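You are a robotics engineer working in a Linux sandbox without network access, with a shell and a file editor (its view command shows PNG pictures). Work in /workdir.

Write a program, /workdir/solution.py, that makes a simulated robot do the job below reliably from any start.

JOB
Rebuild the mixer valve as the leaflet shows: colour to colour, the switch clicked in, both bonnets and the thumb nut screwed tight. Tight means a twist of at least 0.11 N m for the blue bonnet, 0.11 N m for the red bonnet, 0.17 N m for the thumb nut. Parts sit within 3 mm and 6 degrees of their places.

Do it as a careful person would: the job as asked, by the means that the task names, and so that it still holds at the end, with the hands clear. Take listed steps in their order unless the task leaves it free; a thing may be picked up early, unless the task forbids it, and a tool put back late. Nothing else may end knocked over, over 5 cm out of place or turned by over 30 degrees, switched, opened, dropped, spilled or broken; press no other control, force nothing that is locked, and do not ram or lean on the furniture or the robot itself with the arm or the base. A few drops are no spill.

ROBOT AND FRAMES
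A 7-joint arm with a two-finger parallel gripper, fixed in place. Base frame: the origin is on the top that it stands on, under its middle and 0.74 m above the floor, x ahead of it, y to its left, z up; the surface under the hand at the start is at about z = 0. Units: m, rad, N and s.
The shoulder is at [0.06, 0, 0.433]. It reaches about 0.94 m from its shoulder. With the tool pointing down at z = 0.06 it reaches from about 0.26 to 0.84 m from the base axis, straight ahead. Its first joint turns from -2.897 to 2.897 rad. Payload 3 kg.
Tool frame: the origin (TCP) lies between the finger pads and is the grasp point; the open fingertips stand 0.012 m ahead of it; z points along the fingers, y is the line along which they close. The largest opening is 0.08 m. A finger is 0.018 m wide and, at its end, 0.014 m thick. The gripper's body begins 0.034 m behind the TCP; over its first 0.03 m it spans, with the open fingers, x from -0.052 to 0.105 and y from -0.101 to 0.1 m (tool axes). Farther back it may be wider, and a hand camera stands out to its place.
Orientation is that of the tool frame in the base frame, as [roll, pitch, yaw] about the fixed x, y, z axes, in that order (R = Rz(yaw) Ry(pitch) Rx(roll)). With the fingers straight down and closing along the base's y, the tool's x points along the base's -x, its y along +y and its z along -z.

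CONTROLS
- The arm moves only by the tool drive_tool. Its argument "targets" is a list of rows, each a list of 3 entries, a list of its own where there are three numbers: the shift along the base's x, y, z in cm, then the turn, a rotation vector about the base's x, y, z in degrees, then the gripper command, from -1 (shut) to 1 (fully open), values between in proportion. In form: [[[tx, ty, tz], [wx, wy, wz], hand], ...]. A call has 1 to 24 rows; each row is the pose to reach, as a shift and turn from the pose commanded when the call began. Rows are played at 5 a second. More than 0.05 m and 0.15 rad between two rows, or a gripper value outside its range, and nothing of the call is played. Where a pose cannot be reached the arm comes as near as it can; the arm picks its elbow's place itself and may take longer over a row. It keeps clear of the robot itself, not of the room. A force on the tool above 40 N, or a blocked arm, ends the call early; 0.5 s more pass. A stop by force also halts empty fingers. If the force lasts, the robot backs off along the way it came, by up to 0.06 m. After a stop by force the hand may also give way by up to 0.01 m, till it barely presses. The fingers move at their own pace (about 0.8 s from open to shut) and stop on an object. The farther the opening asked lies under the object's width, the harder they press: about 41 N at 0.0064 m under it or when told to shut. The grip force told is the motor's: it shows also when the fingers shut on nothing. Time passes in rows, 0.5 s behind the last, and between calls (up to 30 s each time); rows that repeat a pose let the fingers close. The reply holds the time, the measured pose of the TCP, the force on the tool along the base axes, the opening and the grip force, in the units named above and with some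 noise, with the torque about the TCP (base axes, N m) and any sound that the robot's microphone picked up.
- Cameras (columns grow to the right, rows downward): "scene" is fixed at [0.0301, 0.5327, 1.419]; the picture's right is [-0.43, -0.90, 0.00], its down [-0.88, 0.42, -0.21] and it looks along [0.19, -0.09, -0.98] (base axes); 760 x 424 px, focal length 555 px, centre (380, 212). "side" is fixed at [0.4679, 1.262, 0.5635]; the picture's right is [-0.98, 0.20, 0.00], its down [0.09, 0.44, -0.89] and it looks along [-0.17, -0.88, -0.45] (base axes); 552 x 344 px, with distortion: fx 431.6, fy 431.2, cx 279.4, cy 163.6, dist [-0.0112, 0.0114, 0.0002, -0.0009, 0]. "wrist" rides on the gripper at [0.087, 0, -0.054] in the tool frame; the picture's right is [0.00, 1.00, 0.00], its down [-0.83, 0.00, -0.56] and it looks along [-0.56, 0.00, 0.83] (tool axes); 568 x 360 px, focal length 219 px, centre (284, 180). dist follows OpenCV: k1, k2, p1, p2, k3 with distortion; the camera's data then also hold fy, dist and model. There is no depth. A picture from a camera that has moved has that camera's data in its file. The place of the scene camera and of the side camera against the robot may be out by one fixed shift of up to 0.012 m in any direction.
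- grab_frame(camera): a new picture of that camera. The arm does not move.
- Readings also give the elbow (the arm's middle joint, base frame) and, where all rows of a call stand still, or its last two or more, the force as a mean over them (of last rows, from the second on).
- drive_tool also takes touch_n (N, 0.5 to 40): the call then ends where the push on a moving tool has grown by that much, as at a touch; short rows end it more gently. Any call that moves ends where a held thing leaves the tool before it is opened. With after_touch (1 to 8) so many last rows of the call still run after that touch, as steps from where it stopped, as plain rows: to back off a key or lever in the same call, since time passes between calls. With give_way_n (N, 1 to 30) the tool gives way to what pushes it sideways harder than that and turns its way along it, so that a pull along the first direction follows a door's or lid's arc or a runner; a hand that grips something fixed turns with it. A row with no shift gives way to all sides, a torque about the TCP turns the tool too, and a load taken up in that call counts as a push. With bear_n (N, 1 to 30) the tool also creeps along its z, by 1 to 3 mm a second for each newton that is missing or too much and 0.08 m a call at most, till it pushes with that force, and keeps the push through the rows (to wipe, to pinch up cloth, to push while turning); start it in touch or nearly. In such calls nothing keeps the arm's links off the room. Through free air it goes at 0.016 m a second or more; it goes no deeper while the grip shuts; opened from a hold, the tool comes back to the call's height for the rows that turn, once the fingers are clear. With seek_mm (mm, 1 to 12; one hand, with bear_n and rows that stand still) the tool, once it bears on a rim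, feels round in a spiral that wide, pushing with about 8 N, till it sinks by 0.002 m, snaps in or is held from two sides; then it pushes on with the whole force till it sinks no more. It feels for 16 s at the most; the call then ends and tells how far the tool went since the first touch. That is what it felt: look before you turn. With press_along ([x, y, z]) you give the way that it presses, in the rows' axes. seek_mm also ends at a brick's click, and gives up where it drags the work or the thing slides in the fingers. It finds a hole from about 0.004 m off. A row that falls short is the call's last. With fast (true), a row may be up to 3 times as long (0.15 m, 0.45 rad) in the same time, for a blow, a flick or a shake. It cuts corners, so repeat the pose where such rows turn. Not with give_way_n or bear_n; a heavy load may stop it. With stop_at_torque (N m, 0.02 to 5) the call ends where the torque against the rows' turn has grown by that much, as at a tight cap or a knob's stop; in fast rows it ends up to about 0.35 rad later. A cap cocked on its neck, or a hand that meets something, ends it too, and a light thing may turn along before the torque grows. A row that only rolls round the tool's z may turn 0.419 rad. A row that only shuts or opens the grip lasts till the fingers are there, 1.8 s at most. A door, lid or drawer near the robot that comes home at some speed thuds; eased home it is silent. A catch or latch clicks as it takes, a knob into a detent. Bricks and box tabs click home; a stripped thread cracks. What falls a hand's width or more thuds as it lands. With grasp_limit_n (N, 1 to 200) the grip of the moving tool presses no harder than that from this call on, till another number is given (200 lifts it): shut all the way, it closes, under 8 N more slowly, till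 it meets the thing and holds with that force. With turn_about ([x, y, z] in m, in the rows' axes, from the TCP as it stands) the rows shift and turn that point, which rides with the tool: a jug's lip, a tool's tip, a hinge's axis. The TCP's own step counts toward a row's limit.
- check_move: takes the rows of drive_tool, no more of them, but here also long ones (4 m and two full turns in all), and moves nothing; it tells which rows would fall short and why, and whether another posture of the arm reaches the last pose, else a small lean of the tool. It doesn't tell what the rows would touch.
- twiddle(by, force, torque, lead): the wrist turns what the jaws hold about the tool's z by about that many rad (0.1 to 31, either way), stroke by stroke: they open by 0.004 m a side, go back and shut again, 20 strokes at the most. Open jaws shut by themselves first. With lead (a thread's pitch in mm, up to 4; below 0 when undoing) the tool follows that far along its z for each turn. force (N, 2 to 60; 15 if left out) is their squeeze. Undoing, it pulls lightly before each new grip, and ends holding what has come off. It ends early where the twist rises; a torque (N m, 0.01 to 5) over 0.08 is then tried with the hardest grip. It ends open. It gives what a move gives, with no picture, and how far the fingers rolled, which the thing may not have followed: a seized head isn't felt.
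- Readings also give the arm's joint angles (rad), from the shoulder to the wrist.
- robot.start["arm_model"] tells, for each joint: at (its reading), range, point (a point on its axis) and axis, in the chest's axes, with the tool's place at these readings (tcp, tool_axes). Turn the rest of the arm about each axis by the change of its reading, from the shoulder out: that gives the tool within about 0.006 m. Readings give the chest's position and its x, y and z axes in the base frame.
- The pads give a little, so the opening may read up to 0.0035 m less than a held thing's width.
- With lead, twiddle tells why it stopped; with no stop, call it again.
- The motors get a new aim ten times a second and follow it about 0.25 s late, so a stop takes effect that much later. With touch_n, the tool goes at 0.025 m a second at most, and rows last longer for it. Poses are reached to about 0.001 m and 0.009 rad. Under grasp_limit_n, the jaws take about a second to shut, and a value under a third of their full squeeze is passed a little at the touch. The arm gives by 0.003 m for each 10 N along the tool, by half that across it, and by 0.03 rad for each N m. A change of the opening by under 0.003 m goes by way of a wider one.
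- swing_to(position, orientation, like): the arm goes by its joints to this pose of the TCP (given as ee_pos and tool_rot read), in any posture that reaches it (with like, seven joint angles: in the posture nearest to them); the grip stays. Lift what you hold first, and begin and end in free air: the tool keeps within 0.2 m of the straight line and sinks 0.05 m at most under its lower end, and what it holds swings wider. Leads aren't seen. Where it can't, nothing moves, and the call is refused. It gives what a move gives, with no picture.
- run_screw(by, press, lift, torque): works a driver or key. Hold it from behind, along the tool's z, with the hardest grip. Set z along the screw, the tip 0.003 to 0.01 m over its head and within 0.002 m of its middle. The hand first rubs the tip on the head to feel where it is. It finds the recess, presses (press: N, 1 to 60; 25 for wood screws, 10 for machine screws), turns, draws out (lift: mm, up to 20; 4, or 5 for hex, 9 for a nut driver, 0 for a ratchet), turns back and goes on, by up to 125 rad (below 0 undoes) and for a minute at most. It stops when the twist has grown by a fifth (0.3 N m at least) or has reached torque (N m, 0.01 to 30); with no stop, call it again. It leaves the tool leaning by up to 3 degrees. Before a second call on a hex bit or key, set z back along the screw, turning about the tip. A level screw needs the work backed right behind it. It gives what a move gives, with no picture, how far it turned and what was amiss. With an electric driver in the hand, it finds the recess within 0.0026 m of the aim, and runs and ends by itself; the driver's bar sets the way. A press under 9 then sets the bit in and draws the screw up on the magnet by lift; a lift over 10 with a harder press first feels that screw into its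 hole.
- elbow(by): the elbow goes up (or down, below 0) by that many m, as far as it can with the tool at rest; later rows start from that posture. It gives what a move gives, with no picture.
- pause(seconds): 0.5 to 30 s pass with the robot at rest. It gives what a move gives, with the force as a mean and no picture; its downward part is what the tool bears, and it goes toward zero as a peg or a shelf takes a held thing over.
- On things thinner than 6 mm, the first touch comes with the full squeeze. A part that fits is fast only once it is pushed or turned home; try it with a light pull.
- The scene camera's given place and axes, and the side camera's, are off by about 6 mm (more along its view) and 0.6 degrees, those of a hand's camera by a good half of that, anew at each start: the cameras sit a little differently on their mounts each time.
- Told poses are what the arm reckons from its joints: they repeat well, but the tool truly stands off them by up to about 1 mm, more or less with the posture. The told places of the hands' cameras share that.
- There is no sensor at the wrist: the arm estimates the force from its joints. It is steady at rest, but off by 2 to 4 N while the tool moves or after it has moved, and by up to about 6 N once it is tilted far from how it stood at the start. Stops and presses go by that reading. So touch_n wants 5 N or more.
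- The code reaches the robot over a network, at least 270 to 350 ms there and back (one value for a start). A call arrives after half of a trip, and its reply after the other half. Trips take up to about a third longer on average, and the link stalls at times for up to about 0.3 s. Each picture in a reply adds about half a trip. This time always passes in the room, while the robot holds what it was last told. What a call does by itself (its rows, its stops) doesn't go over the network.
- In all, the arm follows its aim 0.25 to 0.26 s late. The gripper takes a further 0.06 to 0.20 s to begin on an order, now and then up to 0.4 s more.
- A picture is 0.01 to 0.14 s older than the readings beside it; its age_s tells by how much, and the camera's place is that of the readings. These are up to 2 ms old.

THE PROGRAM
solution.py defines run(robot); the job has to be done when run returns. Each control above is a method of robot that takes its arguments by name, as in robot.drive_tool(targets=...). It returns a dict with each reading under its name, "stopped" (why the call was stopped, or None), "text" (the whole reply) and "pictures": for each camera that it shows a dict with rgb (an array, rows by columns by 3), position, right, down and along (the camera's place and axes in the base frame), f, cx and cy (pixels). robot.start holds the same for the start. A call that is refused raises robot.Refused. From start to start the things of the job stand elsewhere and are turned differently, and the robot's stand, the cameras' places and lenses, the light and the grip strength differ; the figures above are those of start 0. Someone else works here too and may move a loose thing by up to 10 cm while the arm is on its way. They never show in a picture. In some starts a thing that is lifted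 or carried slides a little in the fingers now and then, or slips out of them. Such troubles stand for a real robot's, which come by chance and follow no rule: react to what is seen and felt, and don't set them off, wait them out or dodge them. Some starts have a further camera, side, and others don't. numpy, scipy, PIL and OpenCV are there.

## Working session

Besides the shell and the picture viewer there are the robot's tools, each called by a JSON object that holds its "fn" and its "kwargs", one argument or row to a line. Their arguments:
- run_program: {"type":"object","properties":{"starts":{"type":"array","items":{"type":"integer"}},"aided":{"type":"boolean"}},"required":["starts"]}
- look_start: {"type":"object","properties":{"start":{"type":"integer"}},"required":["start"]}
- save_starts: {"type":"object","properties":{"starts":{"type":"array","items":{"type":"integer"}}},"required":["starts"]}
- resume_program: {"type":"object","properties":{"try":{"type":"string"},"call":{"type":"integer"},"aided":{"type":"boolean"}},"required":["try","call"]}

Start 0 reads:
time_s: 0.0
ee_pos: [0.4853, 0.1547, 0.4057]
tool_rot: [-3.141, 0.002, -3.141]
contact_force: [0.0, 0.0, 0.0]
ft_torque: [0.0, 0.0, 0.0]
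grip_width: 0.0799
grip_force: 0.0
joint angles: [0.318, -0.255, 0.03, 2.421, 0.009, 0.974, 0.342]
elbow: [0.0589, 0.0019, 0.7601]
chest position: [0.0001, -0.0, 0.433]
chest axes: [[1.0, -0.0002, 0.0], [0.0002, 1.0, 0.0], [0.0, 0.0, 1.0]]
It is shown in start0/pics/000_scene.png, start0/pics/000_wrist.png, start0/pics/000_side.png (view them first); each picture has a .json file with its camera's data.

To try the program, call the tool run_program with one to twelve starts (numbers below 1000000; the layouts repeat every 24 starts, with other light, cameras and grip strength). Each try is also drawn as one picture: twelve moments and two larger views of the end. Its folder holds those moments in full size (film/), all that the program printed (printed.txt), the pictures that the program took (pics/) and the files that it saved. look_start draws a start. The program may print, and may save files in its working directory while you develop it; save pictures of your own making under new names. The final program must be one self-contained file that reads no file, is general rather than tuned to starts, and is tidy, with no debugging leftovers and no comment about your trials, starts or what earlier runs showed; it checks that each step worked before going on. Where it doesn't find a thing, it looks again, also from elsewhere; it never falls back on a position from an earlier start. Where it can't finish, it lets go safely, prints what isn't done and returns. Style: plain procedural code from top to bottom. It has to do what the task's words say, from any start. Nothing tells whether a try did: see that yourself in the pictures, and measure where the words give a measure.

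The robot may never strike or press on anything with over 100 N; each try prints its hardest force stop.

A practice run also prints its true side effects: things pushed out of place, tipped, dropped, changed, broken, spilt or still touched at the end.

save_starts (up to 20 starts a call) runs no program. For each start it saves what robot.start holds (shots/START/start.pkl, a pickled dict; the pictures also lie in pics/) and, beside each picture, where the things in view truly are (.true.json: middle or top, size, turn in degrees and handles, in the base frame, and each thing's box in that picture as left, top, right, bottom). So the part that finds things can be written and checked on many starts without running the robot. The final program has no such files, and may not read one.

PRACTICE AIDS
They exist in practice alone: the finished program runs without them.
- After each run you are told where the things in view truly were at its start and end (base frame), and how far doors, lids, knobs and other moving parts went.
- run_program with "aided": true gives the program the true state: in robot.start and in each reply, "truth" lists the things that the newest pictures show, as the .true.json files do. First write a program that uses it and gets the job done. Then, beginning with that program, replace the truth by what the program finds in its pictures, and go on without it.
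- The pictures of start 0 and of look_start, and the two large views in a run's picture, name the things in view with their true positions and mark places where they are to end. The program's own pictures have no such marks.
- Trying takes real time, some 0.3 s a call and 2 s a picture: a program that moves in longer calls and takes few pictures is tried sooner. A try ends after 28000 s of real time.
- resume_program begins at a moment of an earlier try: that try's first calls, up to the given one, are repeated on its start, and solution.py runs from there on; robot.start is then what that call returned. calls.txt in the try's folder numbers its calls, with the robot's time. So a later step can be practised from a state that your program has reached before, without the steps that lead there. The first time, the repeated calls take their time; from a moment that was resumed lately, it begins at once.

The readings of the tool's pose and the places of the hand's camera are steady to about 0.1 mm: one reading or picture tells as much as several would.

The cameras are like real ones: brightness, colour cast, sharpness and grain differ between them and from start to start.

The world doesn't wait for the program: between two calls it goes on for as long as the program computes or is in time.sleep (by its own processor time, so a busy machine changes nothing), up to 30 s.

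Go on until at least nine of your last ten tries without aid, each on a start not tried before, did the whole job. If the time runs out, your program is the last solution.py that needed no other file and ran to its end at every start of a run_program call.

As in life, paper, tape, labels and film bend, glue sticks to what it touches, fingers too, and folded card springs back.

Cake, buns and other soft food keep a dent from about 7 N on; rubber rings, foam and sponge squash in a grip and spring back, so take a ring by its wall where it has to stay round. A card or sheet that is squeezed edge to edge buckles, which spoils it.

```bash
cd /workdir; ls -laR . | head -50; cat start0/pics/*.json; nproc; free -g; python3 -V; pip list 2>/dev/null
```

```text
.:
total 16
drwxr-xr-x  4 agent agent 4096 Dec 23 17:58 .
drwxr-xr-x 22 root  root  4096 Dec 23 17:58 ..
drwxr-xr-x  2 agent agent 4096 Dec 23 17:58 pics
drwxr-xr-x  3 agent agent 4096 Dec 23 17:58 start0

./pics:
total 8
drwxr-xr-x 2 agent agent 4096 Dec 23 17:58 .
drwxr-xr-x 4 agent agent 4096 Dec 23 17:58 ..

./start0:
total 12
drwxr-xr-x 3 agent agent 4096 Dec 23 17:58 .
drwxr-xr-x 4 agent agent 4096 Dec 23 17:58 ..
drwxr-xr-x 2 agent agent 4096 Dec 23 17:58 pics

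./start0/pics:
total 1028
drwxr-xr-x 2 agent agent   4096 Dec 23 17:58 .
drwxr-xr-x 3 agent agent   4096 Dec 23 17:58 ..
-rw-r--r-- 1 agent agent    198 Jan  1  1970 000_scene.json
-rw-r--r-- 1 agent agent 437465 Jan  1  1970 000_scene.png
-rw-r--r-- 1 agent agent    276 Jan  1  1970 000_side.json
-rw-r--r-- 1 agent agent 256442 Jan  1  1970 000_side.png
-rw-r--r-- 1 agent agent    196 Jan  1  1970 000_wrist.json
-rw-r--r-- 1 agent agent 334670 Jan  1  1970 000_wrist.png
{"position": [0.0301, 0.5327, 1.419], "right": [-0.4305, -0.9026, 0.0], "down": [-0.8816, 0.4205, -0.2143], "along": [0.1934, -0.0922, -0.9768], "f": 555.0, "cx": 380.0, "cy": 212.0, "age_s": 0.016}{"position": [0.4679, 1.262, 0.5635], "right": [-0.9807, 0.1955, 0.0], "down": [0.0878, 0.4405, -0.8934], "along": [-0.1747, -0.8762, -0.4492], "f": 431.6, "cx": 279.4, "cy": 163.6, "fy": 431.2, "dist": [-0.0112, 0.0114, 0.0002, -0.0009, 0], "model": "radial", "age_s": 0.029}{"position": [0.3991, 0.1538, 0.4593], "right": [0.0008, 1.0, -0.0005], "down": [0.8269, -0.0003, 0.5623], "along": [0.5623, -0.001, -0.8269], "f": 219.3, "cx": 284.0, "cy": 180.0, "age_s": 0.035}2
               total        used        free      shared  buff/cache   available
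Mem:               3           0           3           0           0           3
Swap:              0           0           0
Python 3.13.15
```

View /workdir/start0/pics/000_scene.png

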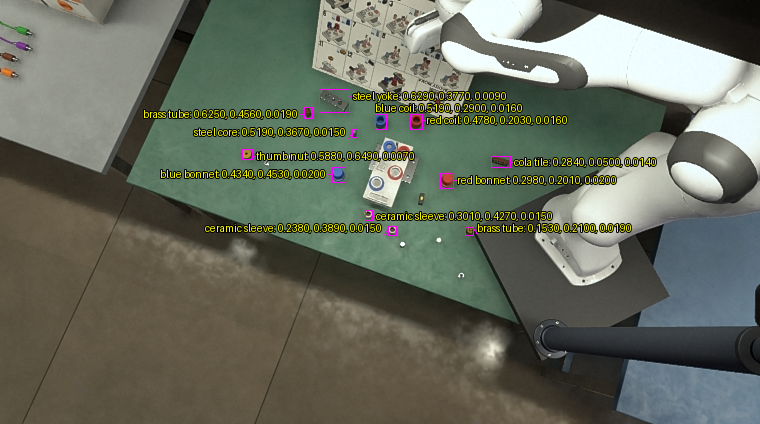

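View /workdir/start0/pics/000_wrist.png

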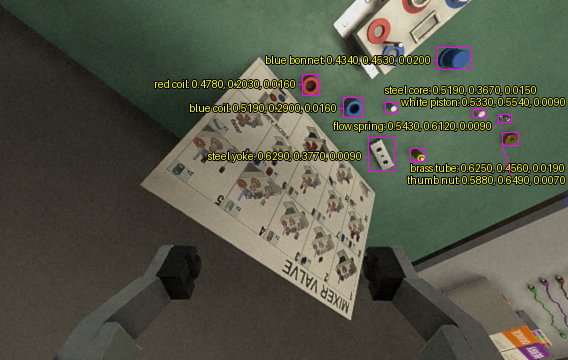

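View /workdir/start0/pics/000_side.png

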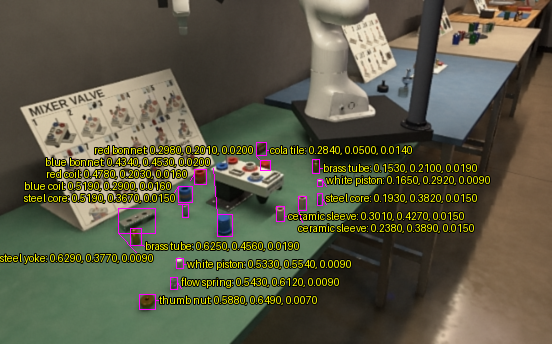

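{"fn": "save_starts", "kwargs": {
  "starts": [0,1,2,3,4,5,6,7,8,9,10,11,12,13,14,15,16,17,18,19]
}}

```text
shots/0: start.pkl, pics/000_scene.true.json, pics/000_wrist.true.json, pics/000_side.true.json
shots/1: start.pkl, pics/000_scene.true.json, pics/000_wrist.true.json, pics/000_side.true.json
shots/2: start.pkl, pics/000_scene.true.json, pics/000_wrist.true.json, pics/000_side.true.json
shots/3: start.pkl, pics/000_scene.true.json, pics/000_wrist.true.json, pics/000_side.true.json
shots/4: start.pkl, pics/000_scene.true.json, pics/000_wrist.true.json, pics/000_side.true.json
shots/5: start.pkl, pics/000_scene.true.json, pics/000_wrist.true.json, pics/000_side.true.json
shots/6: start.pkl, pics/000_scene.true.json, pics/000_wrist.true.json, pics/000_side.true.json
shots/7: start.pkl, pics/000_scene.true.json, pics/000_wrist.true.json, pics/000_side.true.json
shots/8: start.pkl, pics/000_scene.true.json, pics/000_wrist.true.json, pics/000_side.true.json
shots/9: start.pkl, pics/000_scene.true.json, pics/000_wrist.true.json, pics/000_side.true.json
shots/10: start.pkl, pics/000_scene.true.json, pics/000_wrist.true.json, pics/000_side.true.json
shots/11: start.pkl, pics/000_scene.true.json, pics/000_wrist.true.json, pics/000_side.true.json
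shots/12: start.pkl, pics/000_scene.true.json, pics/000_wrist.true.json, pics/000_side.true.json
shots/13: start.pkl, pics/000_scene.true.json, pics/000_wrist.true.json, pics/000_side.true.json
shots/14: start.pkl, pics/000_scene.true.json, pics/000_wrist.true.json, pics/000_side.true.json
shots/15: start.pkl, pics/000_scene.true.json, pics/000_wrist.true.json, pics/000_side.true.json
shots/16: start.pkl, pics/000_scene.true.json, pics/000_wrist.true.json, pics/000_side.true.json
shots/17: start.pkl, pics/000_scene.true.json, pics/000_wrist.true.json, pics/000_side.true.json
shots/18: start.pkl, pics/000_scene.true.json, pics/000_wrist.true.json, pics/000_side.true.json
shots/19: start.pkl, pics/000_scene.true.json, pics/000_wrist.true.json, pics/000_side.true.json
```

{"fn": "look_start", "kwargs": {
  "start": 1
}}

```text
time_s: 0.0
ee_pos: [0.4394, 0.0419, 0.3479]
tool_rot: [-3.141, 0.0, 3.141]
contact_force: [0.0, 0.0, 0.0]
ft_torque: [0.0, 0.0, 0.0]
grip_width: 0.08
grip_force: 0.1
joint angles: [0.068, -0.389, 0.042, 2.71, 0.023, 0.82, 0.093]
elbow: [0.0158, 0.0011, 0.7571]
chest position: [-0.0, 0.0002, 0.433]
chest axes: [[1.0, 0.0004, 0.0], [-0.0004, 1.0, 0.0], [0.0, 0.0, 1.0]]
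pictures: runs/002_start1/pics/000_scene.png, runs/002_start1/pics/000_wrist.png, runs/002_start1/pics/000_side.png
```

```bash
cd /workdir; ls -la shots/0 shots/0/pics; cat shots/0/pics/000_scene.true.json; echo; python3 -c "
import pickle
d=pickle.load(open('shots/0/start.pkl','rb'))
for k,v in d.items():
    if k!='pictures': print(k,v)
for k,v in d['pictures'].items(): print(k,{a:(b if a!='rgb' else b.shape) for a,b in v.items()})
"; python3 -c "
import numpy, scipy, cv2, PIL; print(numpy.__version__, scipy.__version__, cv2.__version__, PIL.__version__)"; python3 -c "help('modules')" 2>/dev/null | head -80; which gcc g++ cc clang
```

```text
shots/0:
total 2116
drwxr-xr-x  3 agent agent    4096 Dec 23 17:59 .
drwxr-xr-x 22 agent agent    4096 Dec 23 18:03 ..
drwxr-xr-x  2 agent agent    4096 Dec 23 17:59 pics
-rw-r--r--  1 agent agent 2153004 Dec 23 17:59 start.pkl

shots/0/pics:
total 1028
drwxr-xr-x 2 agent agent   4096 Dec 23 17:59 .
drwxr-xr-x 3 agent agent   4096 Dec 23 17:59 ..
-rw-r--r-- 1 agent agent    198 Jan  1  1970 000_scene.json
-rw-r--r-- 1 agent agent 435205 Jan  1  1970 000_scene.png
-rw-r--r-- 1 agent agent   2633 Jan  1  1970 000_scene.true.json
-rw-r--r-- 1 agent agent    276 Jan  1  1970 000_side.json
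-rw-r--r-- 1 agent agent 239238 Jan  1  1970 000_side.png
-rw-r--r-- 1 agent agent   2750 Jan  1  1970 000_side.true.json
-rw-r--r-- 1 agent agent    196 Jan  1  1970 000_wrist.json
-rw-r--r-- 1 agent agent 338284 Jan  1  1970 000_wrist.png
-rw-r--r-- 1 agent agent   2542 Jan  1  1970 000_wrist.true.json
{"time_s": 0.0, "things": [{"name": "ceramic sleeve", "centre": [0.301, 0.427, 0.015], "size": [0.019, 0.019, 0.03], "yaw": -117.0, "tilt": 0, "foot_top_z": [0.0, 0.03], "box": [365, 210, 372, 220]}, {"name": "white piston", "centre": [0.533, 0.554, 0.009], "size": [0.012, 0.012, 0.018], "yaw": -100.0, "tilt": 0, "foot_top_z": [0.0, 0.018]}, {"name": "flow spring", "centre": [0.543, 0.612, 0.009], "size": [0.012, 0.011, 0.018], "yaw": -104.0, "tilt": 0, "foot_top_z": [0.0, 0.018]}, {"name": "steel core", "centre": [0.519, 0.367, 0.015], "size": [0.012, 0.012, 0.03], "yaw": -145.0, "tilt": 0, "foot_top_z": [0.0, 0.03], "box": [352, 129, 357, 137]}, {"name": "brass tube", "centre": [0.625, 0.456, 0.019], "size": [0.017, 0.017, 0.038], "yaw": -106.0, "tilt": 0, "foot_top_z": [0.0, 0.038], "box": [304, 107, 312, 118]}, {"name": "blue coil", "centre": [0.519, 0.29, 0.016], "size": [0.03, 0.03, 0.032], "yaw": -161.0, "tilt": 0, "foot_top_z": [0.0, 0.032], "box": [375, 114, 386, 129]}, {"name": "ceramic sleeve", "centre": [0.238, 0.389, 0.015], "size": [0.019, 0.019, 0.03], "yaw": -104.0, "tilt": 0, "foot_top_z": [0.0, 0.03], "box": [388, 226, 396, 235]}, {"name": "white piston", "centre": [0.165, 0.292, 0.009], "size": [0.012, 0.012, 0.018], "yaw": -166.0, "tilt": 0, "foot_top_z": [0.0, 0.018]}, {"name": "steel core", "centre": [0.193, 0.382, 0.015], "size": [0.012, 0.012, 0.03], "yaw": -135.0, "tilt": 0, "foot_top_z": [0.0, 0.03]}, {"name": "brass tube", "centre": [0.153, 0.21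, 0.019], "size": [0.017, 0.017, 0.038], "yaw": -132.0, "tilt": 0, "foot_top_z": [0.0, 0.038], "box": [465, 227, 473, 235]}, {"name": "red coil", "centre": [0.478, 0.203, 0.016], "size": [0.03, 0.03, 0.032], "yaw": -158.0, "tilt": 0, "foot_top_z": [0.0, 0.032], "box": [410, 114, 422, 129]}, {"name": "steel yoke", "centre": [0.629, 0.377, 0.009], "size": [0.078, 0.026, 0.017], "yaw": -145.0, "tilt": 0, "foot_top_z": [0.0, 0.017], "box": [319, 89, 349, 112]}, {"name": "cola tile", "centre": [0.284, 0.05, 0.014], "size": [0.044, 0.01, 0.028], "yaw": -133.0, "tilt": 0, "foot_top_z": [0.0, 0.028], "box": [491, 156, 510, 167]}, {"name": "blue bonnet", "centre": [0.434, 0.453, 0.02], "size": [0.033, 0.033, 0.04], "yaw": -151.0, "tilt": 0, "foot_top_z": [0.0, 0.04], "box": [332, 167, 345, 182]}, {"name": "red bonnet", "centre": [0.298, 0.201, 0.02], "size": [0.033, 0.033, 0.04], "yaw": -102.0, "tilt": 0, "foot_top_z": [0.0, 0.04], "box": [440, 173, 453, 188]}, {"name": "thumb nut", "centre": [0.588, 0.649, 0.007], "size": [0.025, 0.025, 0.014], "yaw": -164.0, "tilt": 0, "foot_top_z": [0.0, 0.014], "box": [242, 149, 252, 159]}]}
stopped None
text time_s: 0.0
ee_pos: [0.4853, 0.1547, 0.4057]
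tool_rot: [-3.141, 0.002, -3.141]
contact_force: [0.0, 0.0, 0.0]
ft_torque: [0.0, 0.0, 0.0]
grip_width: 0.0799
grip_force: 0.0
joint angles: [0.318, -0.255, 0.03, 2.421, 0.009, 0.974, 0.342]
elbow: [0.0589, 0.0019, 0.7601]
chest position: [0.0001, -0.0, 0.433]
chest axes: [[1.0, -0.0002, 0.0], [0.0002, 1.0, 0.0], [0.0, 0.0, 1.0]]
time_s 0.0
ee_pos [0.4853, 0.1547, 0.4057]
tool_rot [-3.141, 0.002, -3.141]
contact_force [0.0, 0.0, 0.0]
ft_torque [0.0, 0.0, 0.0]
grip_width 0.0799
grip_force 0.0
joint angles [0.318, -0.255, 0.03, 2.421, 0.009, 0.974, 0.342]
elbow [0.0589, 0.0019, 0.7601]
chest position [0.0001, -0.0, 0.433]
chest axes [[1.0, -0.0002, 0.0], [0.0002, 1.0, 0.0], [0.0, 0.0, 1.0]]
arm_model {'at': [0.31817, -0.25482, 0.0295, 2.4206, 0.00855, 0.97459, 0.34243], 'range': [[-2.86234, 2.86234], [-1.72788, 1.72788], [-2.86234, 2.86234], [0.10472, 3.03687], [-2.86234, 2.86234], [-0.57596, 3.12414], [-3.64774, 2.07694]], 'point': [[0.06, 0.0, 0.0], [0.06, 0.0, 0.0], [-0.0157, -0.0249, 0.3058], [0.0594, 0.0024, 0.3266], [0.4023, 0.1251, 0.1797], [0.4023, 0.1251, 0.1797], [0.4854, 0.1547, 0.0728]], 'axis': [[0.0, 0.0, 1.0], [-0.3129, 0.9498, 0.0], [-0.2394, -0.0789, 0.9677], [-0.3399, 0.9404, -0.0074], [0.7802, 0.2776, -0.5605], [-0.3354, 0.9421, -0.0004], [0.0013, 0.0001, -1.0]], 'slides': [False, False, False, False, False, False, False], 'tcp': [0.4855, 0.1547, -0.0272], 'tool_axes': [[-1.0, 0.0004, -0.0013], [0.0004, 1.0, 0.0001], [0.0013, 0.0001, -1.0]]}
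scene {'position': array([0.0301, 0.5327, 1.419 ]), 'right': array([-0.4305, -0.9026,  0.    ]), 'down': array([-0.8816,  0.4205, -0.2143]), 'along': array([ 0.1934, -0.0922, -0.9768]), 'f': 555.0, 'cx': 380.0, 'cy': 212.0, 'age_s': 0.016, 'rgb': (424, 760, 3)}
wrist {'position': array([0.3991, 0.1538, 0.4593]), 'right': array([ 8.e-04,  1.e+00, -5.e-04]), 'down': array([ 8.269e-01, -3.000e-04,  5.623e-01]), 'along': array([ 0.5623, -0.001 , -0.8269]), 'f': 219.3, 'cx': 284.0, 'cy': 180.0, 'age_s': 0.035, 'rgb': (360, 568, 3)}
side {'position': array([0.4679, 1.262 , 0.5635]), 'right': array([-0.9807,  0.1955,  0.    ]), 'down': array([ 0.0878,  0.4405, -0.8934]), 'along': array([-0.1747, -0.8762, -0.4492]), 'f': 431.6, 'cx': 279.4, 'cy': 163.6, 'fy': 431.2, 'dist': array([-0.0112,  0.0114,  0.0002, -0.0009,  0.    ]), 'model': 'radial', 'age_s': 0.029, 'rgb': (344, 552, 3)}
2.3.5 1.16.1 4.12.0 12.3.0

Please wait a moment while I gather a list of all available modules...

OpenGL              _stat               fcntl               readline
PIL                 _statistics         filecmp             reprlib
__future__          _string             fileinput           resource
__hello__           _strptime           fnmatch             rlcompleter
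__phello__          _struct             fractions           robot_link
_abc                _suggestions        fsspec              runpy
_aix_support        _symtable           ftplib              sched
_android_support    _sysconfig          functools           scipy
_apple_support      _sysconfigdata__linux_x86_64-linux-gnu gc                  secrets
_ast                _testbuffer         genericpath         select
_asyncio            _testcapi           getopt              selectors
_bisect             _testclinic         getpass             shelve
_blake2             _testclinic_limited gettext             shlex
_bz2                _testexternalinspection glfw                shutil
_codecs             _testimportmultiple glob                signal
_codecs_cn          _testinternalcapi   graphlib            site
_codecs_hk          _testlimitedcapi    grp                 smtplib
_codecs_iso2022     _testmultiphase     gzip                socket
_codecs_jp          _testsinglephase    hashlib             socketserver
_codecs_kr          _thread             heapq               sqlite3
_codecs_tw          _threading_local    hmac                sre_compile
_collections        _tokenize           html                sre_constants
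_collections_abc    _tracemalloc        http                sre_parse
_colorize           _typing             idlelib             ssl
_compat_pickle      _uuid               imaplib             stat
_compression        _warnings           importlib           statistics
_contextvars        _weakref            importlib_resources string
_csv                _weakrefset         inspect             stringprep
_ctypes             _xxtestfuzz         io                  struct
_ctypes_test        _zoneinfo           ipaddress           subprocess
_curses             abc                 itertools           symtable
_curses_panel       absl                json                sys
_datetime           antigravity         keyword             sysconfig
_dbm                argparse            linecache           syslog
_decimal            array               locale              tabnanny
_elementtree        ast                 logging             tarfile
_functools          asyncio             lzma                tempfile
_gdbm               atexit              mailbox             termios
_hashlib            base64              marshal             test
_heapq              bdb                 math                textwrap
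_imp                binascii            mimetypes           this
_interpchannels     bisect              mmap                threading
_interpqueues       builtins            modulefinder        time
_interpreters       bz2                 mujoco              timeit
_io                 cProfile            multiprocessing     tkinter
_ios_support        calendar            netrc               token
_json               cmath               ntpath              tokenize
_locale             cmd                 nturl2path          tomllib
_lsprof             code                numbers             trace
_lzma               codecs              numpy               traceback
_markupbase         codeop              opcode              tracemalloc
_md5                collections         operator            tty
_multibytecodec     colorsys            optparse            turtle
_multiprocessing    compileall          os                  turtledemo
_opcode             concurrent          pathlib             types
_opcode_metadata    configparser        pdb                 typing
_operator           contextlib          pickle              typing_extensions
_osx_support        contextvars         pickletools         unicodedata
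_pickle             copy                pkgutil             unittest
_posixshmem         copyreg             platform            urllib
_posixsubprocess    csv                 plistlib            uuid
_py_abc             ctypes              poplib              venv
_pydatetime         curses              posix               warnings
_pydecimal          cv2                 posixpath           wave
_pyio               dataclasses         pprint              weakref
_pylong             datetime            profile             webbrowser
_pyrepl             dbm                 pstats              wsgiref
_queue              decimal             pty                 xml
_random             difflib             pwd                 xmlrpc
_sha1               dis                 py_compile          xxlimited
_sha2               doctest             pyclbr              xxlimited_35
_sha3               email               pydoc               xxsubtype
_signal             encodings           pydoc_data          zipapp
_sitebuiltins       ensurepip           pyexpat             zipfile
_socket             enum                queue               zipimport
_sqlite3            errno               quopri              zipp
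_sre                etils               random              zlibwhich: no gcc in (/usr/local/sbin:/usr/local/bin:/usr/sbin:/usr/bin:/sbin:/bin)
which: no g++ in (/usr/local/sbin:/usr/local/bin:/usr/sbin:/usr/bin:/sbin:/bin)
which: no cc in (/usr/local/sbin:/usr/local/bin:/usr/sbin:/usr/bin:/sbin:/bin)
which: no clang in (/usr/local/sbin:/usr/local/bin:/usr/sbin:/usr/bin:/sbin:/bin)
```

View /workdir/runs/002_start1/pics/000_scene.png

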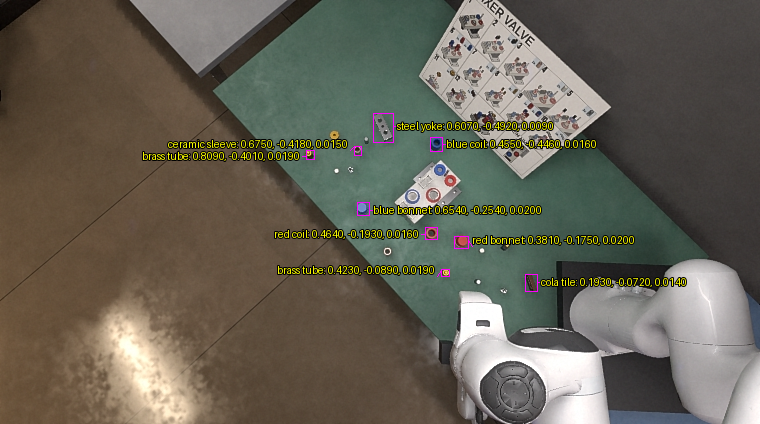

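```bash
cd /workdir; mkdir -p tmp tools; cat > tools/zoom.py <<'E'
import sys,cv2
# zoom.py in out scale [x0 y0 x1 y1]
im=cv2.imread(sys.argv[1]); s=float(sys.argv[3])
if len(sys.argv)>4:
    x0,y0,x1,y1=map(int,sys.argv[4:8]); im=im[y0:y1,x0:x1]
cv2.imwrite(sys.argv[2],cv2.resize(im,None,fx=s,fy=s,interpolation=cv2.INTER_CUBIC))
E
python3 tools/zoom.py shots/0/pics/000_scene.png tmp/a.png 5 230 0 530 290
python3 - <<'E'
import cv2,numpy as np
for cam in ['scene','wrist','side']:
    ims=[cv2.imread(f'shots/{i}/pics/000_{cam}.png') for i in range(20)]
    print([im.shape for im in ims])
    ims=[cv2.resize(im,(480,280),interpolation=cv2.INTER_AREA) for im in ims]
    cv2.imwrite(f'tmp/all_{cam}.png',np.vstack([np.hstack(ims[i*4:i*4+4]) for i in range(5)]))
E
```

```text
[(424, 760, 3), (424, 760, 3), (424, 760, 3), (424, 760, 3), (424, 760, 3), (424, 760, 3), (424, 760, 3), (424, 760, 3), (424, 760, 3), (424, 760, 3), (424, 760, 3), (424, 760, 3), (424, 760, 3), (424, 760, 3), (424, 760, 3), (424, 760, 3), (424, 760, 3), (424, 760, 3), (424, 760, 3), (424, 760, 3)]
[(360, 568, 3), (360, 568, 3), (360, 568, 3), (360, 568, 3), (360, 568, 3), (360, 568, 3), (360, 568, 3), (360, 568, 3), (360, 568, 3), (360, 568, 3), (360, 568, 3), (360, 568, 3), (360, 568, 3), (360, 568, 3), (360, 568, 3), (360, 568, 3), (360, 568, 3), (360, 568, 3), (360, 568, 3), (360, 568, 3)]
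[(344, 552, 3), (344, 552, 3), (344, 552, 3), (344, 552, 3), (344, 552, 3), (344, 552, 3), (344, 552, 3), (344, 552, 3), (344, 552, 3), (344, 552, 3), (344, 552, 3), (344, 552, 3), (344, 552, 3), (344, 552, 3), (344, 552, 3), (344, 552, 3), (344, 552, 3), (344, 552, 3), (344, 552, 3), (344, 552, 3)]
```

View /workdir/tmp/a.png

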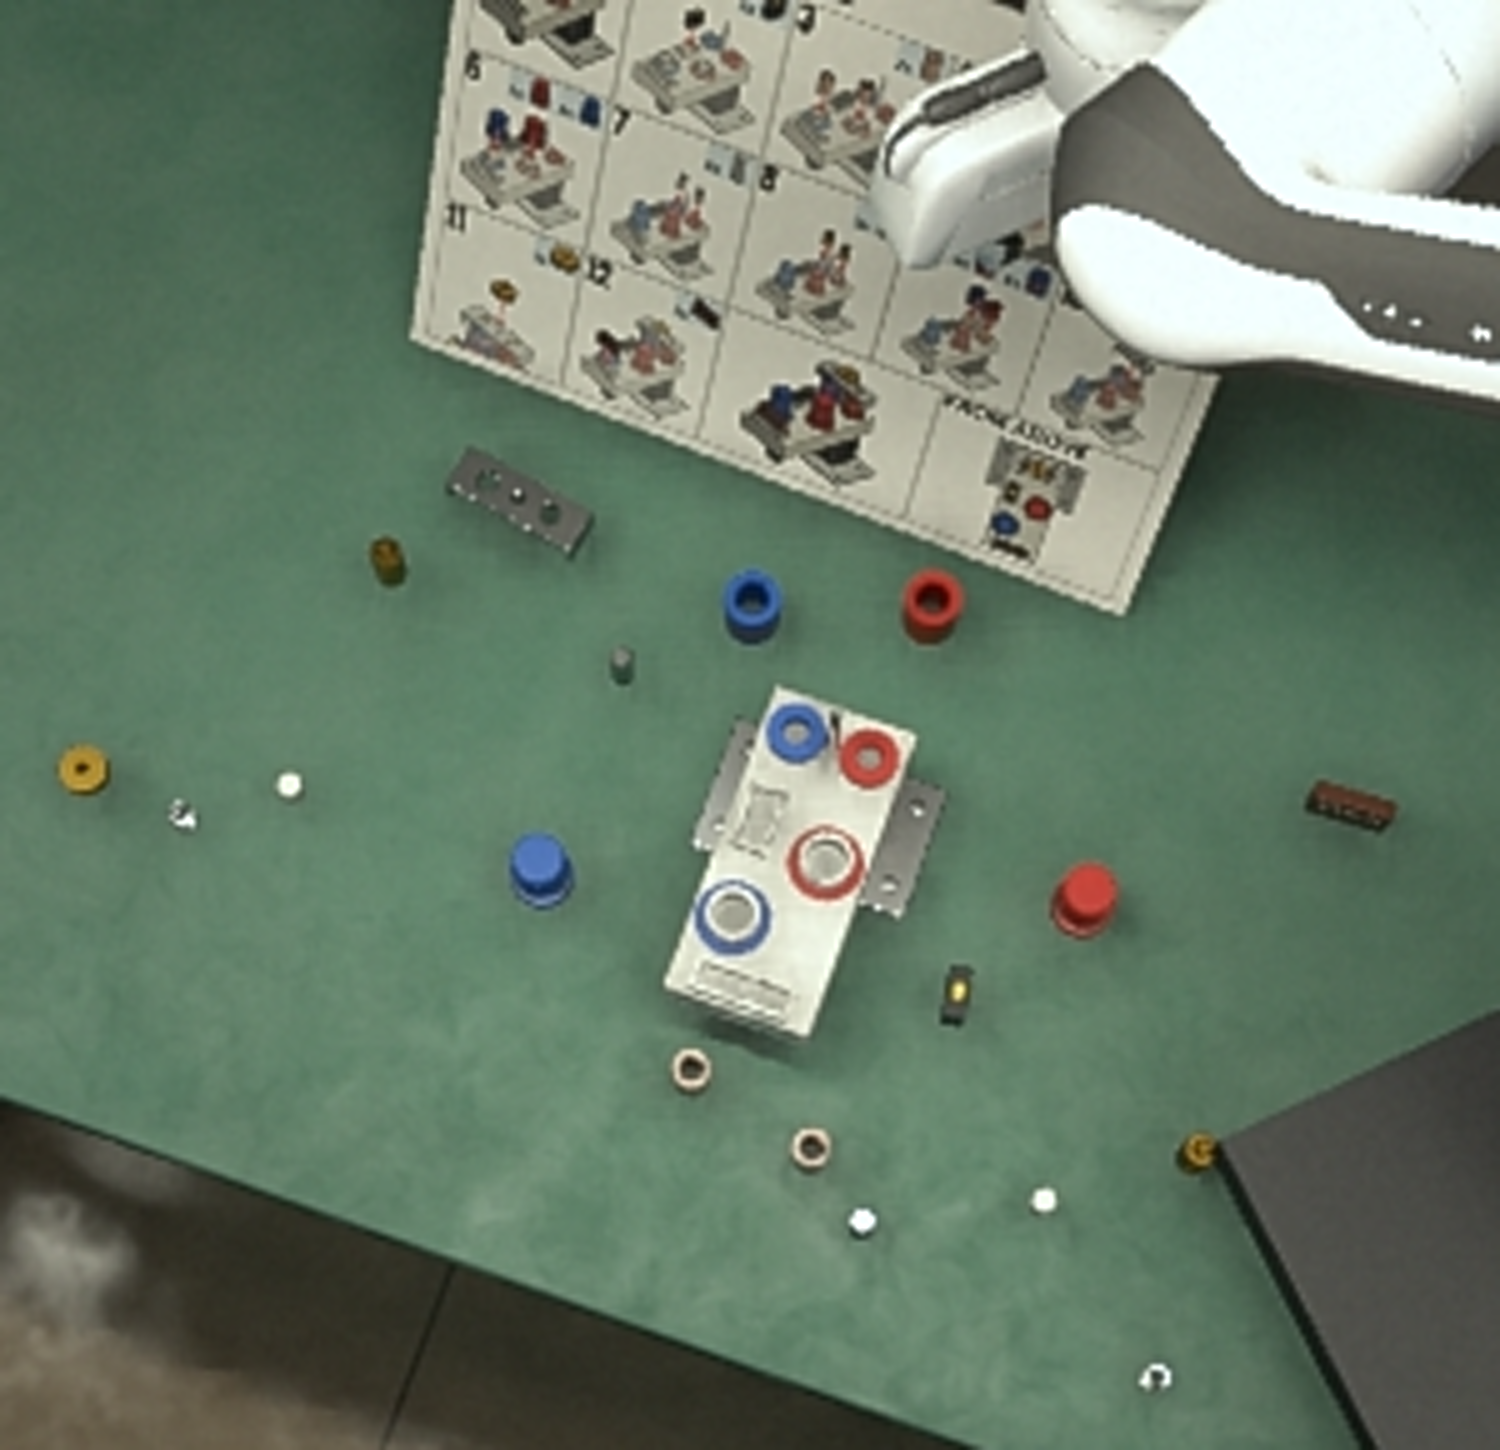

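View /workdir/tmp/all_scene.png

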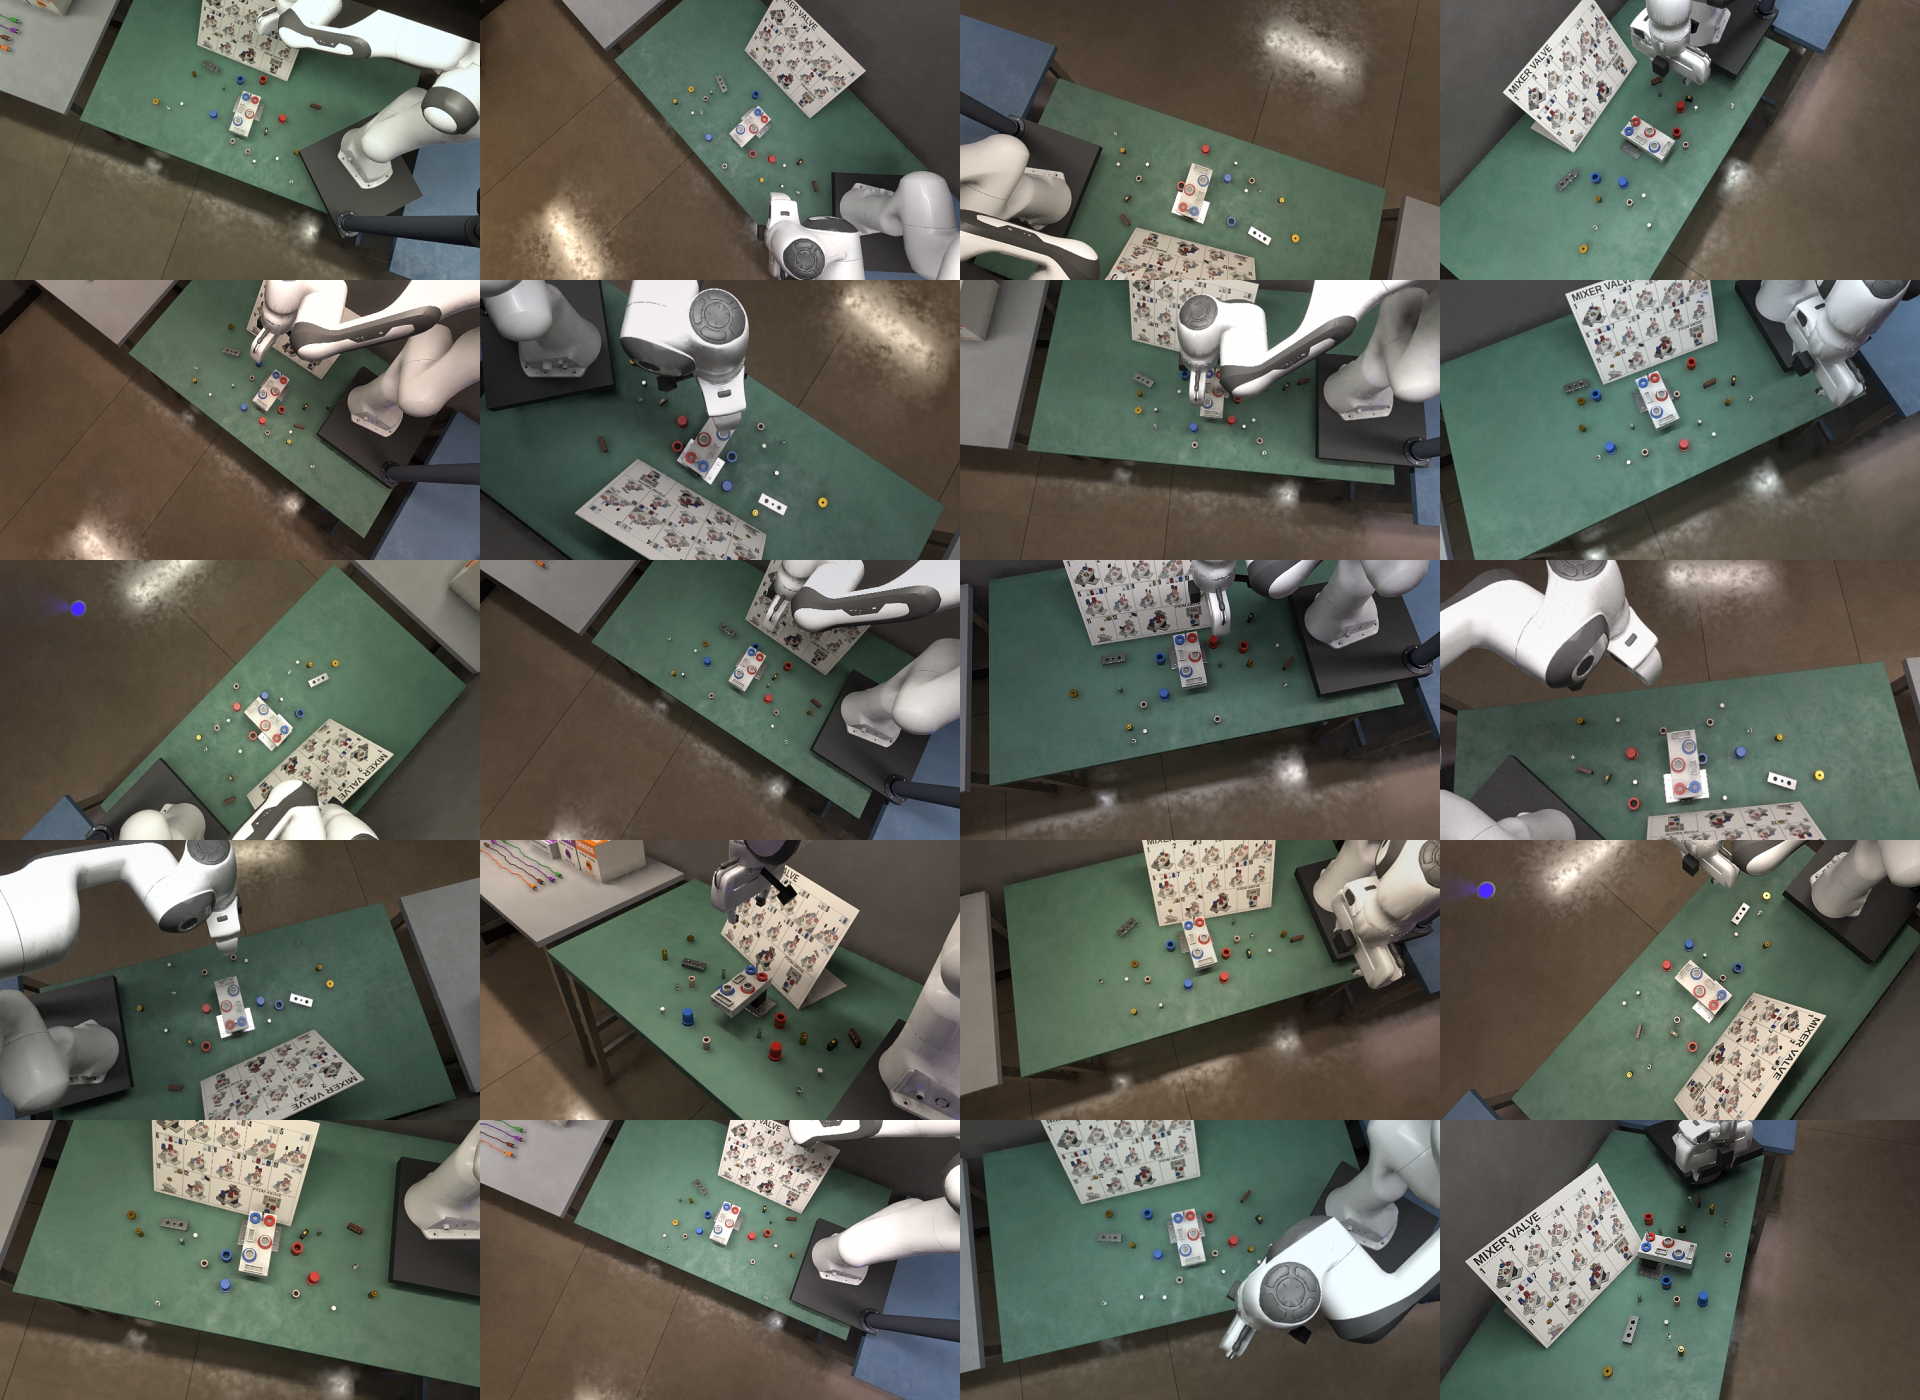

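{"fn": "save_starts", "kwargs": {
  "starts": [20,21,22,23]
}}

```text
shots/20: start.pkl, pics/000_scene.true.json, pics/000_wrist.true.json, pics/000_side.true.json
shots/21: start.pkl, pics/000_scene.true.json, pics/000_wrist.true.json, pics/000_side.true.json
shots/22: start.pkl, pics/000_scene.true.json, pics/000_wrist.true.json, pics/000_side.true.json
shots/23: start.pkl, pics/000_scene.true.json, pics/000_wrist.true.json, pics/000_side.true.json
```

```bash
cd /workdir; cat > tools/truth.py <<'E'
import json,glob,pickle
def things(s):
    out={}
    for f in glob.glob(f'/workdir/shots/{s}/pics/*.true.json'):
        for t in json.load(open(f))['things']:
            out[(t['name'],tuple(t['centre']))]=t
    return list(out.values())
E
python3 - <<'E'
import sys; sys.path.insert(0,'tools')
from truth import *
import collections
sz=collections.defaultdict(set)
for s in range(20):
    T=things(s)
    print(s,len(T),dict(collections.Counter(t['name'] for t in T)) if s<2 else '')
    for t in T: sz[t['name']].add((tuple(t['size']),t['tilt'],tuple(t['foot_top_z'])));
    for t in T:
        if set(t)-{'name','centre','size','yaw','tilt','foot_top_z','box'}: print(t)
for k,v in sz.items(): print(k,v)
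E
```

```text
0 16 {'ceramic sleeve': 2, 'white piston': 2, 'flow spring': 1, 'steel core': 2, 'brass tube': 2, 'blue coil': 1, 'red coil': 1, 'steel yoke': 1, 'cola tile': 1, 'blue bonnet': 1, 'red bonnet': 1, 'thumb nut': 1}
1 16 {'ceramic sleeve': 2, 'white piston': 2, 'flow spring': 2, 'steel core': 2, 'brass tube': 2, 'blue coil': 1, 'red coil': 1, 'steel yoke': 1, 'cola tile': 1, 'blue bonnet': 1, 'red bonnet': 1}
2 16 
3 16 
4 16 
5 16 
6 16 
7 16 
8 16 
9 16 
10 16 
11 16 
12 16 
13 16 
14 16 
15 16 
16 16 
17 16 
18 16 
19 16 
ceramic sleeve {((0.019, 0.019, 0.03), 0, (0.0, 0.03))}
white piston {((0.012, 0.012, 0.018), 0, (0.0, 0.018))}
flow spring {((0.012, 0.011, 0.018), 0, (0.0, 0.018))}
steel core {((0.012, 0.012, 0.03), 0, (0.0, 0.03))}
brass tube {((0.017, 0.017, 0.038), 0, (0.0, 0.038))}
blue coil {((0.03, 0.03, 0.032), 0, (0.0, 0.032))}
red coil {((0.03, 0.03, 0.032), 0, (0.0, 0.032))}
steel yoke {((0.078, 0.026, 0.017), 0, (0.0, 0.017))}
cola tile {((0.044, 0.01, 0.028), 0, (0.0, 0.028))}
blue bonnet {((0.033, 0.033, 0.04), 0, (0.0, 0.04))}
red bonnet {((0.033, 0.033, 0.04), 0, (0.0, 0.04))}
thumb nut {((0.025, 0.025, 0.014), 0, (0.0, 0.014))}
```

```bash
cd /workdir; cat > tools/cam.py <<'E'
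import numpy as np,json,pickle
def ray(c,u,v):
    d=np.array(c['along'])+np.array(c['right'])*(u-c['cx'])/c['f']+np.array(c['down'])*(v-c['cy'])/c.get('fy',c['f'])
    return np.array(c['position']),d/np.linalg.norm(d)
def onz(c,u,v,z):
    p,d=ray(c,u,v); return p+d*(z-p[2])/d[2]
def proj(c,P):
    q=np.asarray(P)-np.array(c['position']); z=q@np.array(c['along'])
    return np.stack([c['cx']+c['f']*(q@np.array(c['right']))/z,c['cy']+c.get('fy',c['f'])*(q@np.array(c['down']))/z],-1)
def tri(obs):
    A=np.zeros((3,3));b=np.zeros(3)
    for c,u,v in obs:
        p,d=ray(c,u,v); M=np.eye(3)-np.outer(d,d); A+=M;b+=M@p
    return np.linalg.solve(A,b)
def start(s): return pickle.load(open(f'/workdir/shots/{s}/start.pkl','rb'))
E
python3 - <<'E'
import sys; sys.path.insert(0,'tools')
from cam import *
np.set_printoptions(precision=3,suppress=True)
P=start(0)['pictures']
w,s,sc=P['wrist'],P['side'],P['scene']
print(onz(w,261,57,0),onz(w,375,197,0),onz(sc,313,68,0),onz(sc,455,123,0))
print(tri([(w,141,186),(s,168,69)]),tri([(w,352,320),(s,21,97)]))
print('body',tri([(w,378,31),(sc,404,151.5)]))
for i in range(24):
    d=start(i); print(i,d['ee_pos'],d['tool_rot'],{k:(v['f'],list(v.get('dist',[]))) for k,v in d['pictures'].items() if k!='side'}, 'side' in d['pictures'])
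E
```

```text
[0.439 0.111 0.   ] [ 0.766  0.396 -0.   ] [0.76 0.39 0.  ] [0.447 0.109 0.   ]
[ 0.544 -0.011  0.251] [0.837 0.278 0.273]
body [0.403 0.285 0.094]
0 [0.4853, 0.1547, 0.4057] [-3.141, 0.002, -3.141] {'scene': (555.0, []), 'wrist': (219.3, [])} True
1 [0.4394, 0.0419, 0.3479] [-3.141, 0.0, 3.141] {'scene': (401.7, []), 'wrist': (219.3, [])} True
2 [0.416, -0.1646, 0.3546] [3.142, 0.0, 3.141] {'scene': (513.5, []), 'wrist': (219.3, [])} True
3 [0.4169, 0.1276, 0.3758] [-3.142, 0.0, -3.141] {'scene': (508.2, []), 'wrist': (219.3, [])} True
4 [0.4579, 0.1604, 0.3834] [3.14, 0.0, 3.14] {'scene': (388.7, []), 'wrist': (219.3, [])} True
5 [0.4108, -0.2581, 0.3681] [-3.14, 0.0, -3.14] {'scene': (582.5, []), 'wrist': (219.3, [])} True
6 [0.5383, 0.0574, 0.3081] [-3.141, 0.0, -3.141] {'scene': (481.0, []), 'wrist': (219.3, [])} True
7 [0.2547, 0.3309, 0.3678] [3.141, 0.0, -3.142] {'scene': (520.4, []), 'wrist': (219.3, [])} True
8 [0.4079, -0.2183, 0.3051] [3.142, 0.002, 3.14] {'scene': (443.5, []), 'wrist': (219.3, [])} True
9 [0.4839, -0.0351, 0.3393] [-3.142, 0.0, 3.14] {'scene': (402.9, []), 'wrist': (219.3, [])} True
10 [0.4376, 0.0245, 0.3332] [3.14, 0.0, 3.14] {'scene': (535.7, []), 'wrist': (219.3, [])} True
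11 [0.4555, 0.0491, 0.4068] [-3.141, 0.0, -3.14] {'scene': (582.5, []), 'wrist': (219.3, [])} True
12 [0.5174, 0.1909, 0.365] [-3.141, 0.0, -3.141] {'scene': (488.7, []), 'wrist': (219.3, [])} True
13 [0.4816, 0.0531, 0.3309] [-3.142, -0.002, 3.141] {'scene': (582.5, []), 'wrist': (219.3, [])} True
14 [0.2779, 0.2783, 0.3854] [3.14, -0.003, 3.138] {'scene': (484.5, []), 'wrist': (219.3, [])} True
15 [0.3721, -0.3114, 0.3231] [3.141, 0.0, 3.14] {'scene': (500.7, []), 'wrist': (219.3, [])} True
16 [0.4252, -0.1451, 0.3889] [3.14, 0.0, 3.14] {'scene': (582.5, []), 'wrist': (219.3, [])} True
17 [0.363, -0.2743, 0.3038] [-3.142, 0.0, 3.14] {'scene': (389.8, []), 'wrist': (219.3, [])} True
18 [0.2059, 0.4547, 0.4047] [-3.141, 0.0, 3.138] {'scene': (506.3, []), 'wrist': (219.3, [])} True
19 [0.3849, -0.196, 0.3221] [3.14, 0.0, 3.14] {'scene': (516.3, []), 'wrist': (219.3, [])} True
20 [0.4524, -0.1755, 0.3432] [-3.141, 0.0, -3.141] {'scene': (415.0, []), 'wrist': (219.3, [])} True
21 [0.3133, -0.377, 0.393] [-3.14, 0.0, -3.14] {'scene': (369.5, []), 'wrist': (219.3, [])} True
22 [0.4316, -0.0377, 0.3809] [-3.142, 0.0, 3.14] {'scene': (466.2, []), 'wrist': (219.3, [])} True
23 [0.0426, 0.5119, 0.3248] [3.138, 0.0, -3.14] {'scene': (430.1, []), 'wrist': (219.3, [])} True
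```

```bash
cd /workdir; cat > solution.py <<'E'
import numpy as np, time, os, pickle
from scipy.spatial.transform import Rotation as Rot
np.set_printoptions(precision=4,suppress=True)
def run(robot):
    print(os.getcwd(), [a for a in dir(robot) if not a.startswith('_')])
    s=robot.start
    print(s.keys()); print(s.get('truth'))
    p=np.array(s['ee_pos']); R=Rot.from_euler('xyz',s['tool_rot']).as_matrix()
    o=np.array([0.443,0.11,0]); e1=np.array([0.763,0.393,0])-o; L=np.linalg.norm(e1); e1/=L
    h=np.cross([0,0,1],e1); e2=-h*0.5+np.array([0,0,0.866]); n=np.cross(e2,e1)
    if n@h<0: n=-n
    al=-n; dn=e2; rt=np.cross(dn,al)
    Ct=np.array([[0,1,0],[-0.827,0,-0.562],[-0.562,0,0.827]]).T
    Rt=np.array([rt,dn,al]).T@Ct.T
    print(Rt)
    def go(p1,R1):
        nonlocal p,R
        w=Rot.from_matrix(R1@R.T).as_rotvec(); d=p1-p
        N=int(max(np.linalg.norm(d)/0.04,np.linalg.norm(w)/0.14))+1
        rows=[[list(d*100*(i+1)/N),list(np.degrees(w)*(i+1)/N),1] for i in range(N)]
        t=time.time()
        r=robot.drive_tool(targets=rows); print(time.time()-t, r['text'], list(r.get('pictures',{})))
        p,R=p1,R1
        return r
    go(np.array([0.45,0.25,0.38]),Rt)
    k=0
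    for b,xs in [(0.25,[0.08,0.215,0.35]),(0.16,[0.35,0.215,0.08]),(0.08,[0.08,0.215,0.35])]:
        for a in xs:
            c=o+e1*a+e2*b+n*0.135
            r=go(c-Rt@np.array([0.087,0,-0.054]),Rt)
            t=time.time();r=robot.grab_frame(camera='wrist'); print(time.time()-t,r.keys(),r['text'])
    go(p+np.array([0,0,0.15]),Rt)
E
```

```text
(no output)
```

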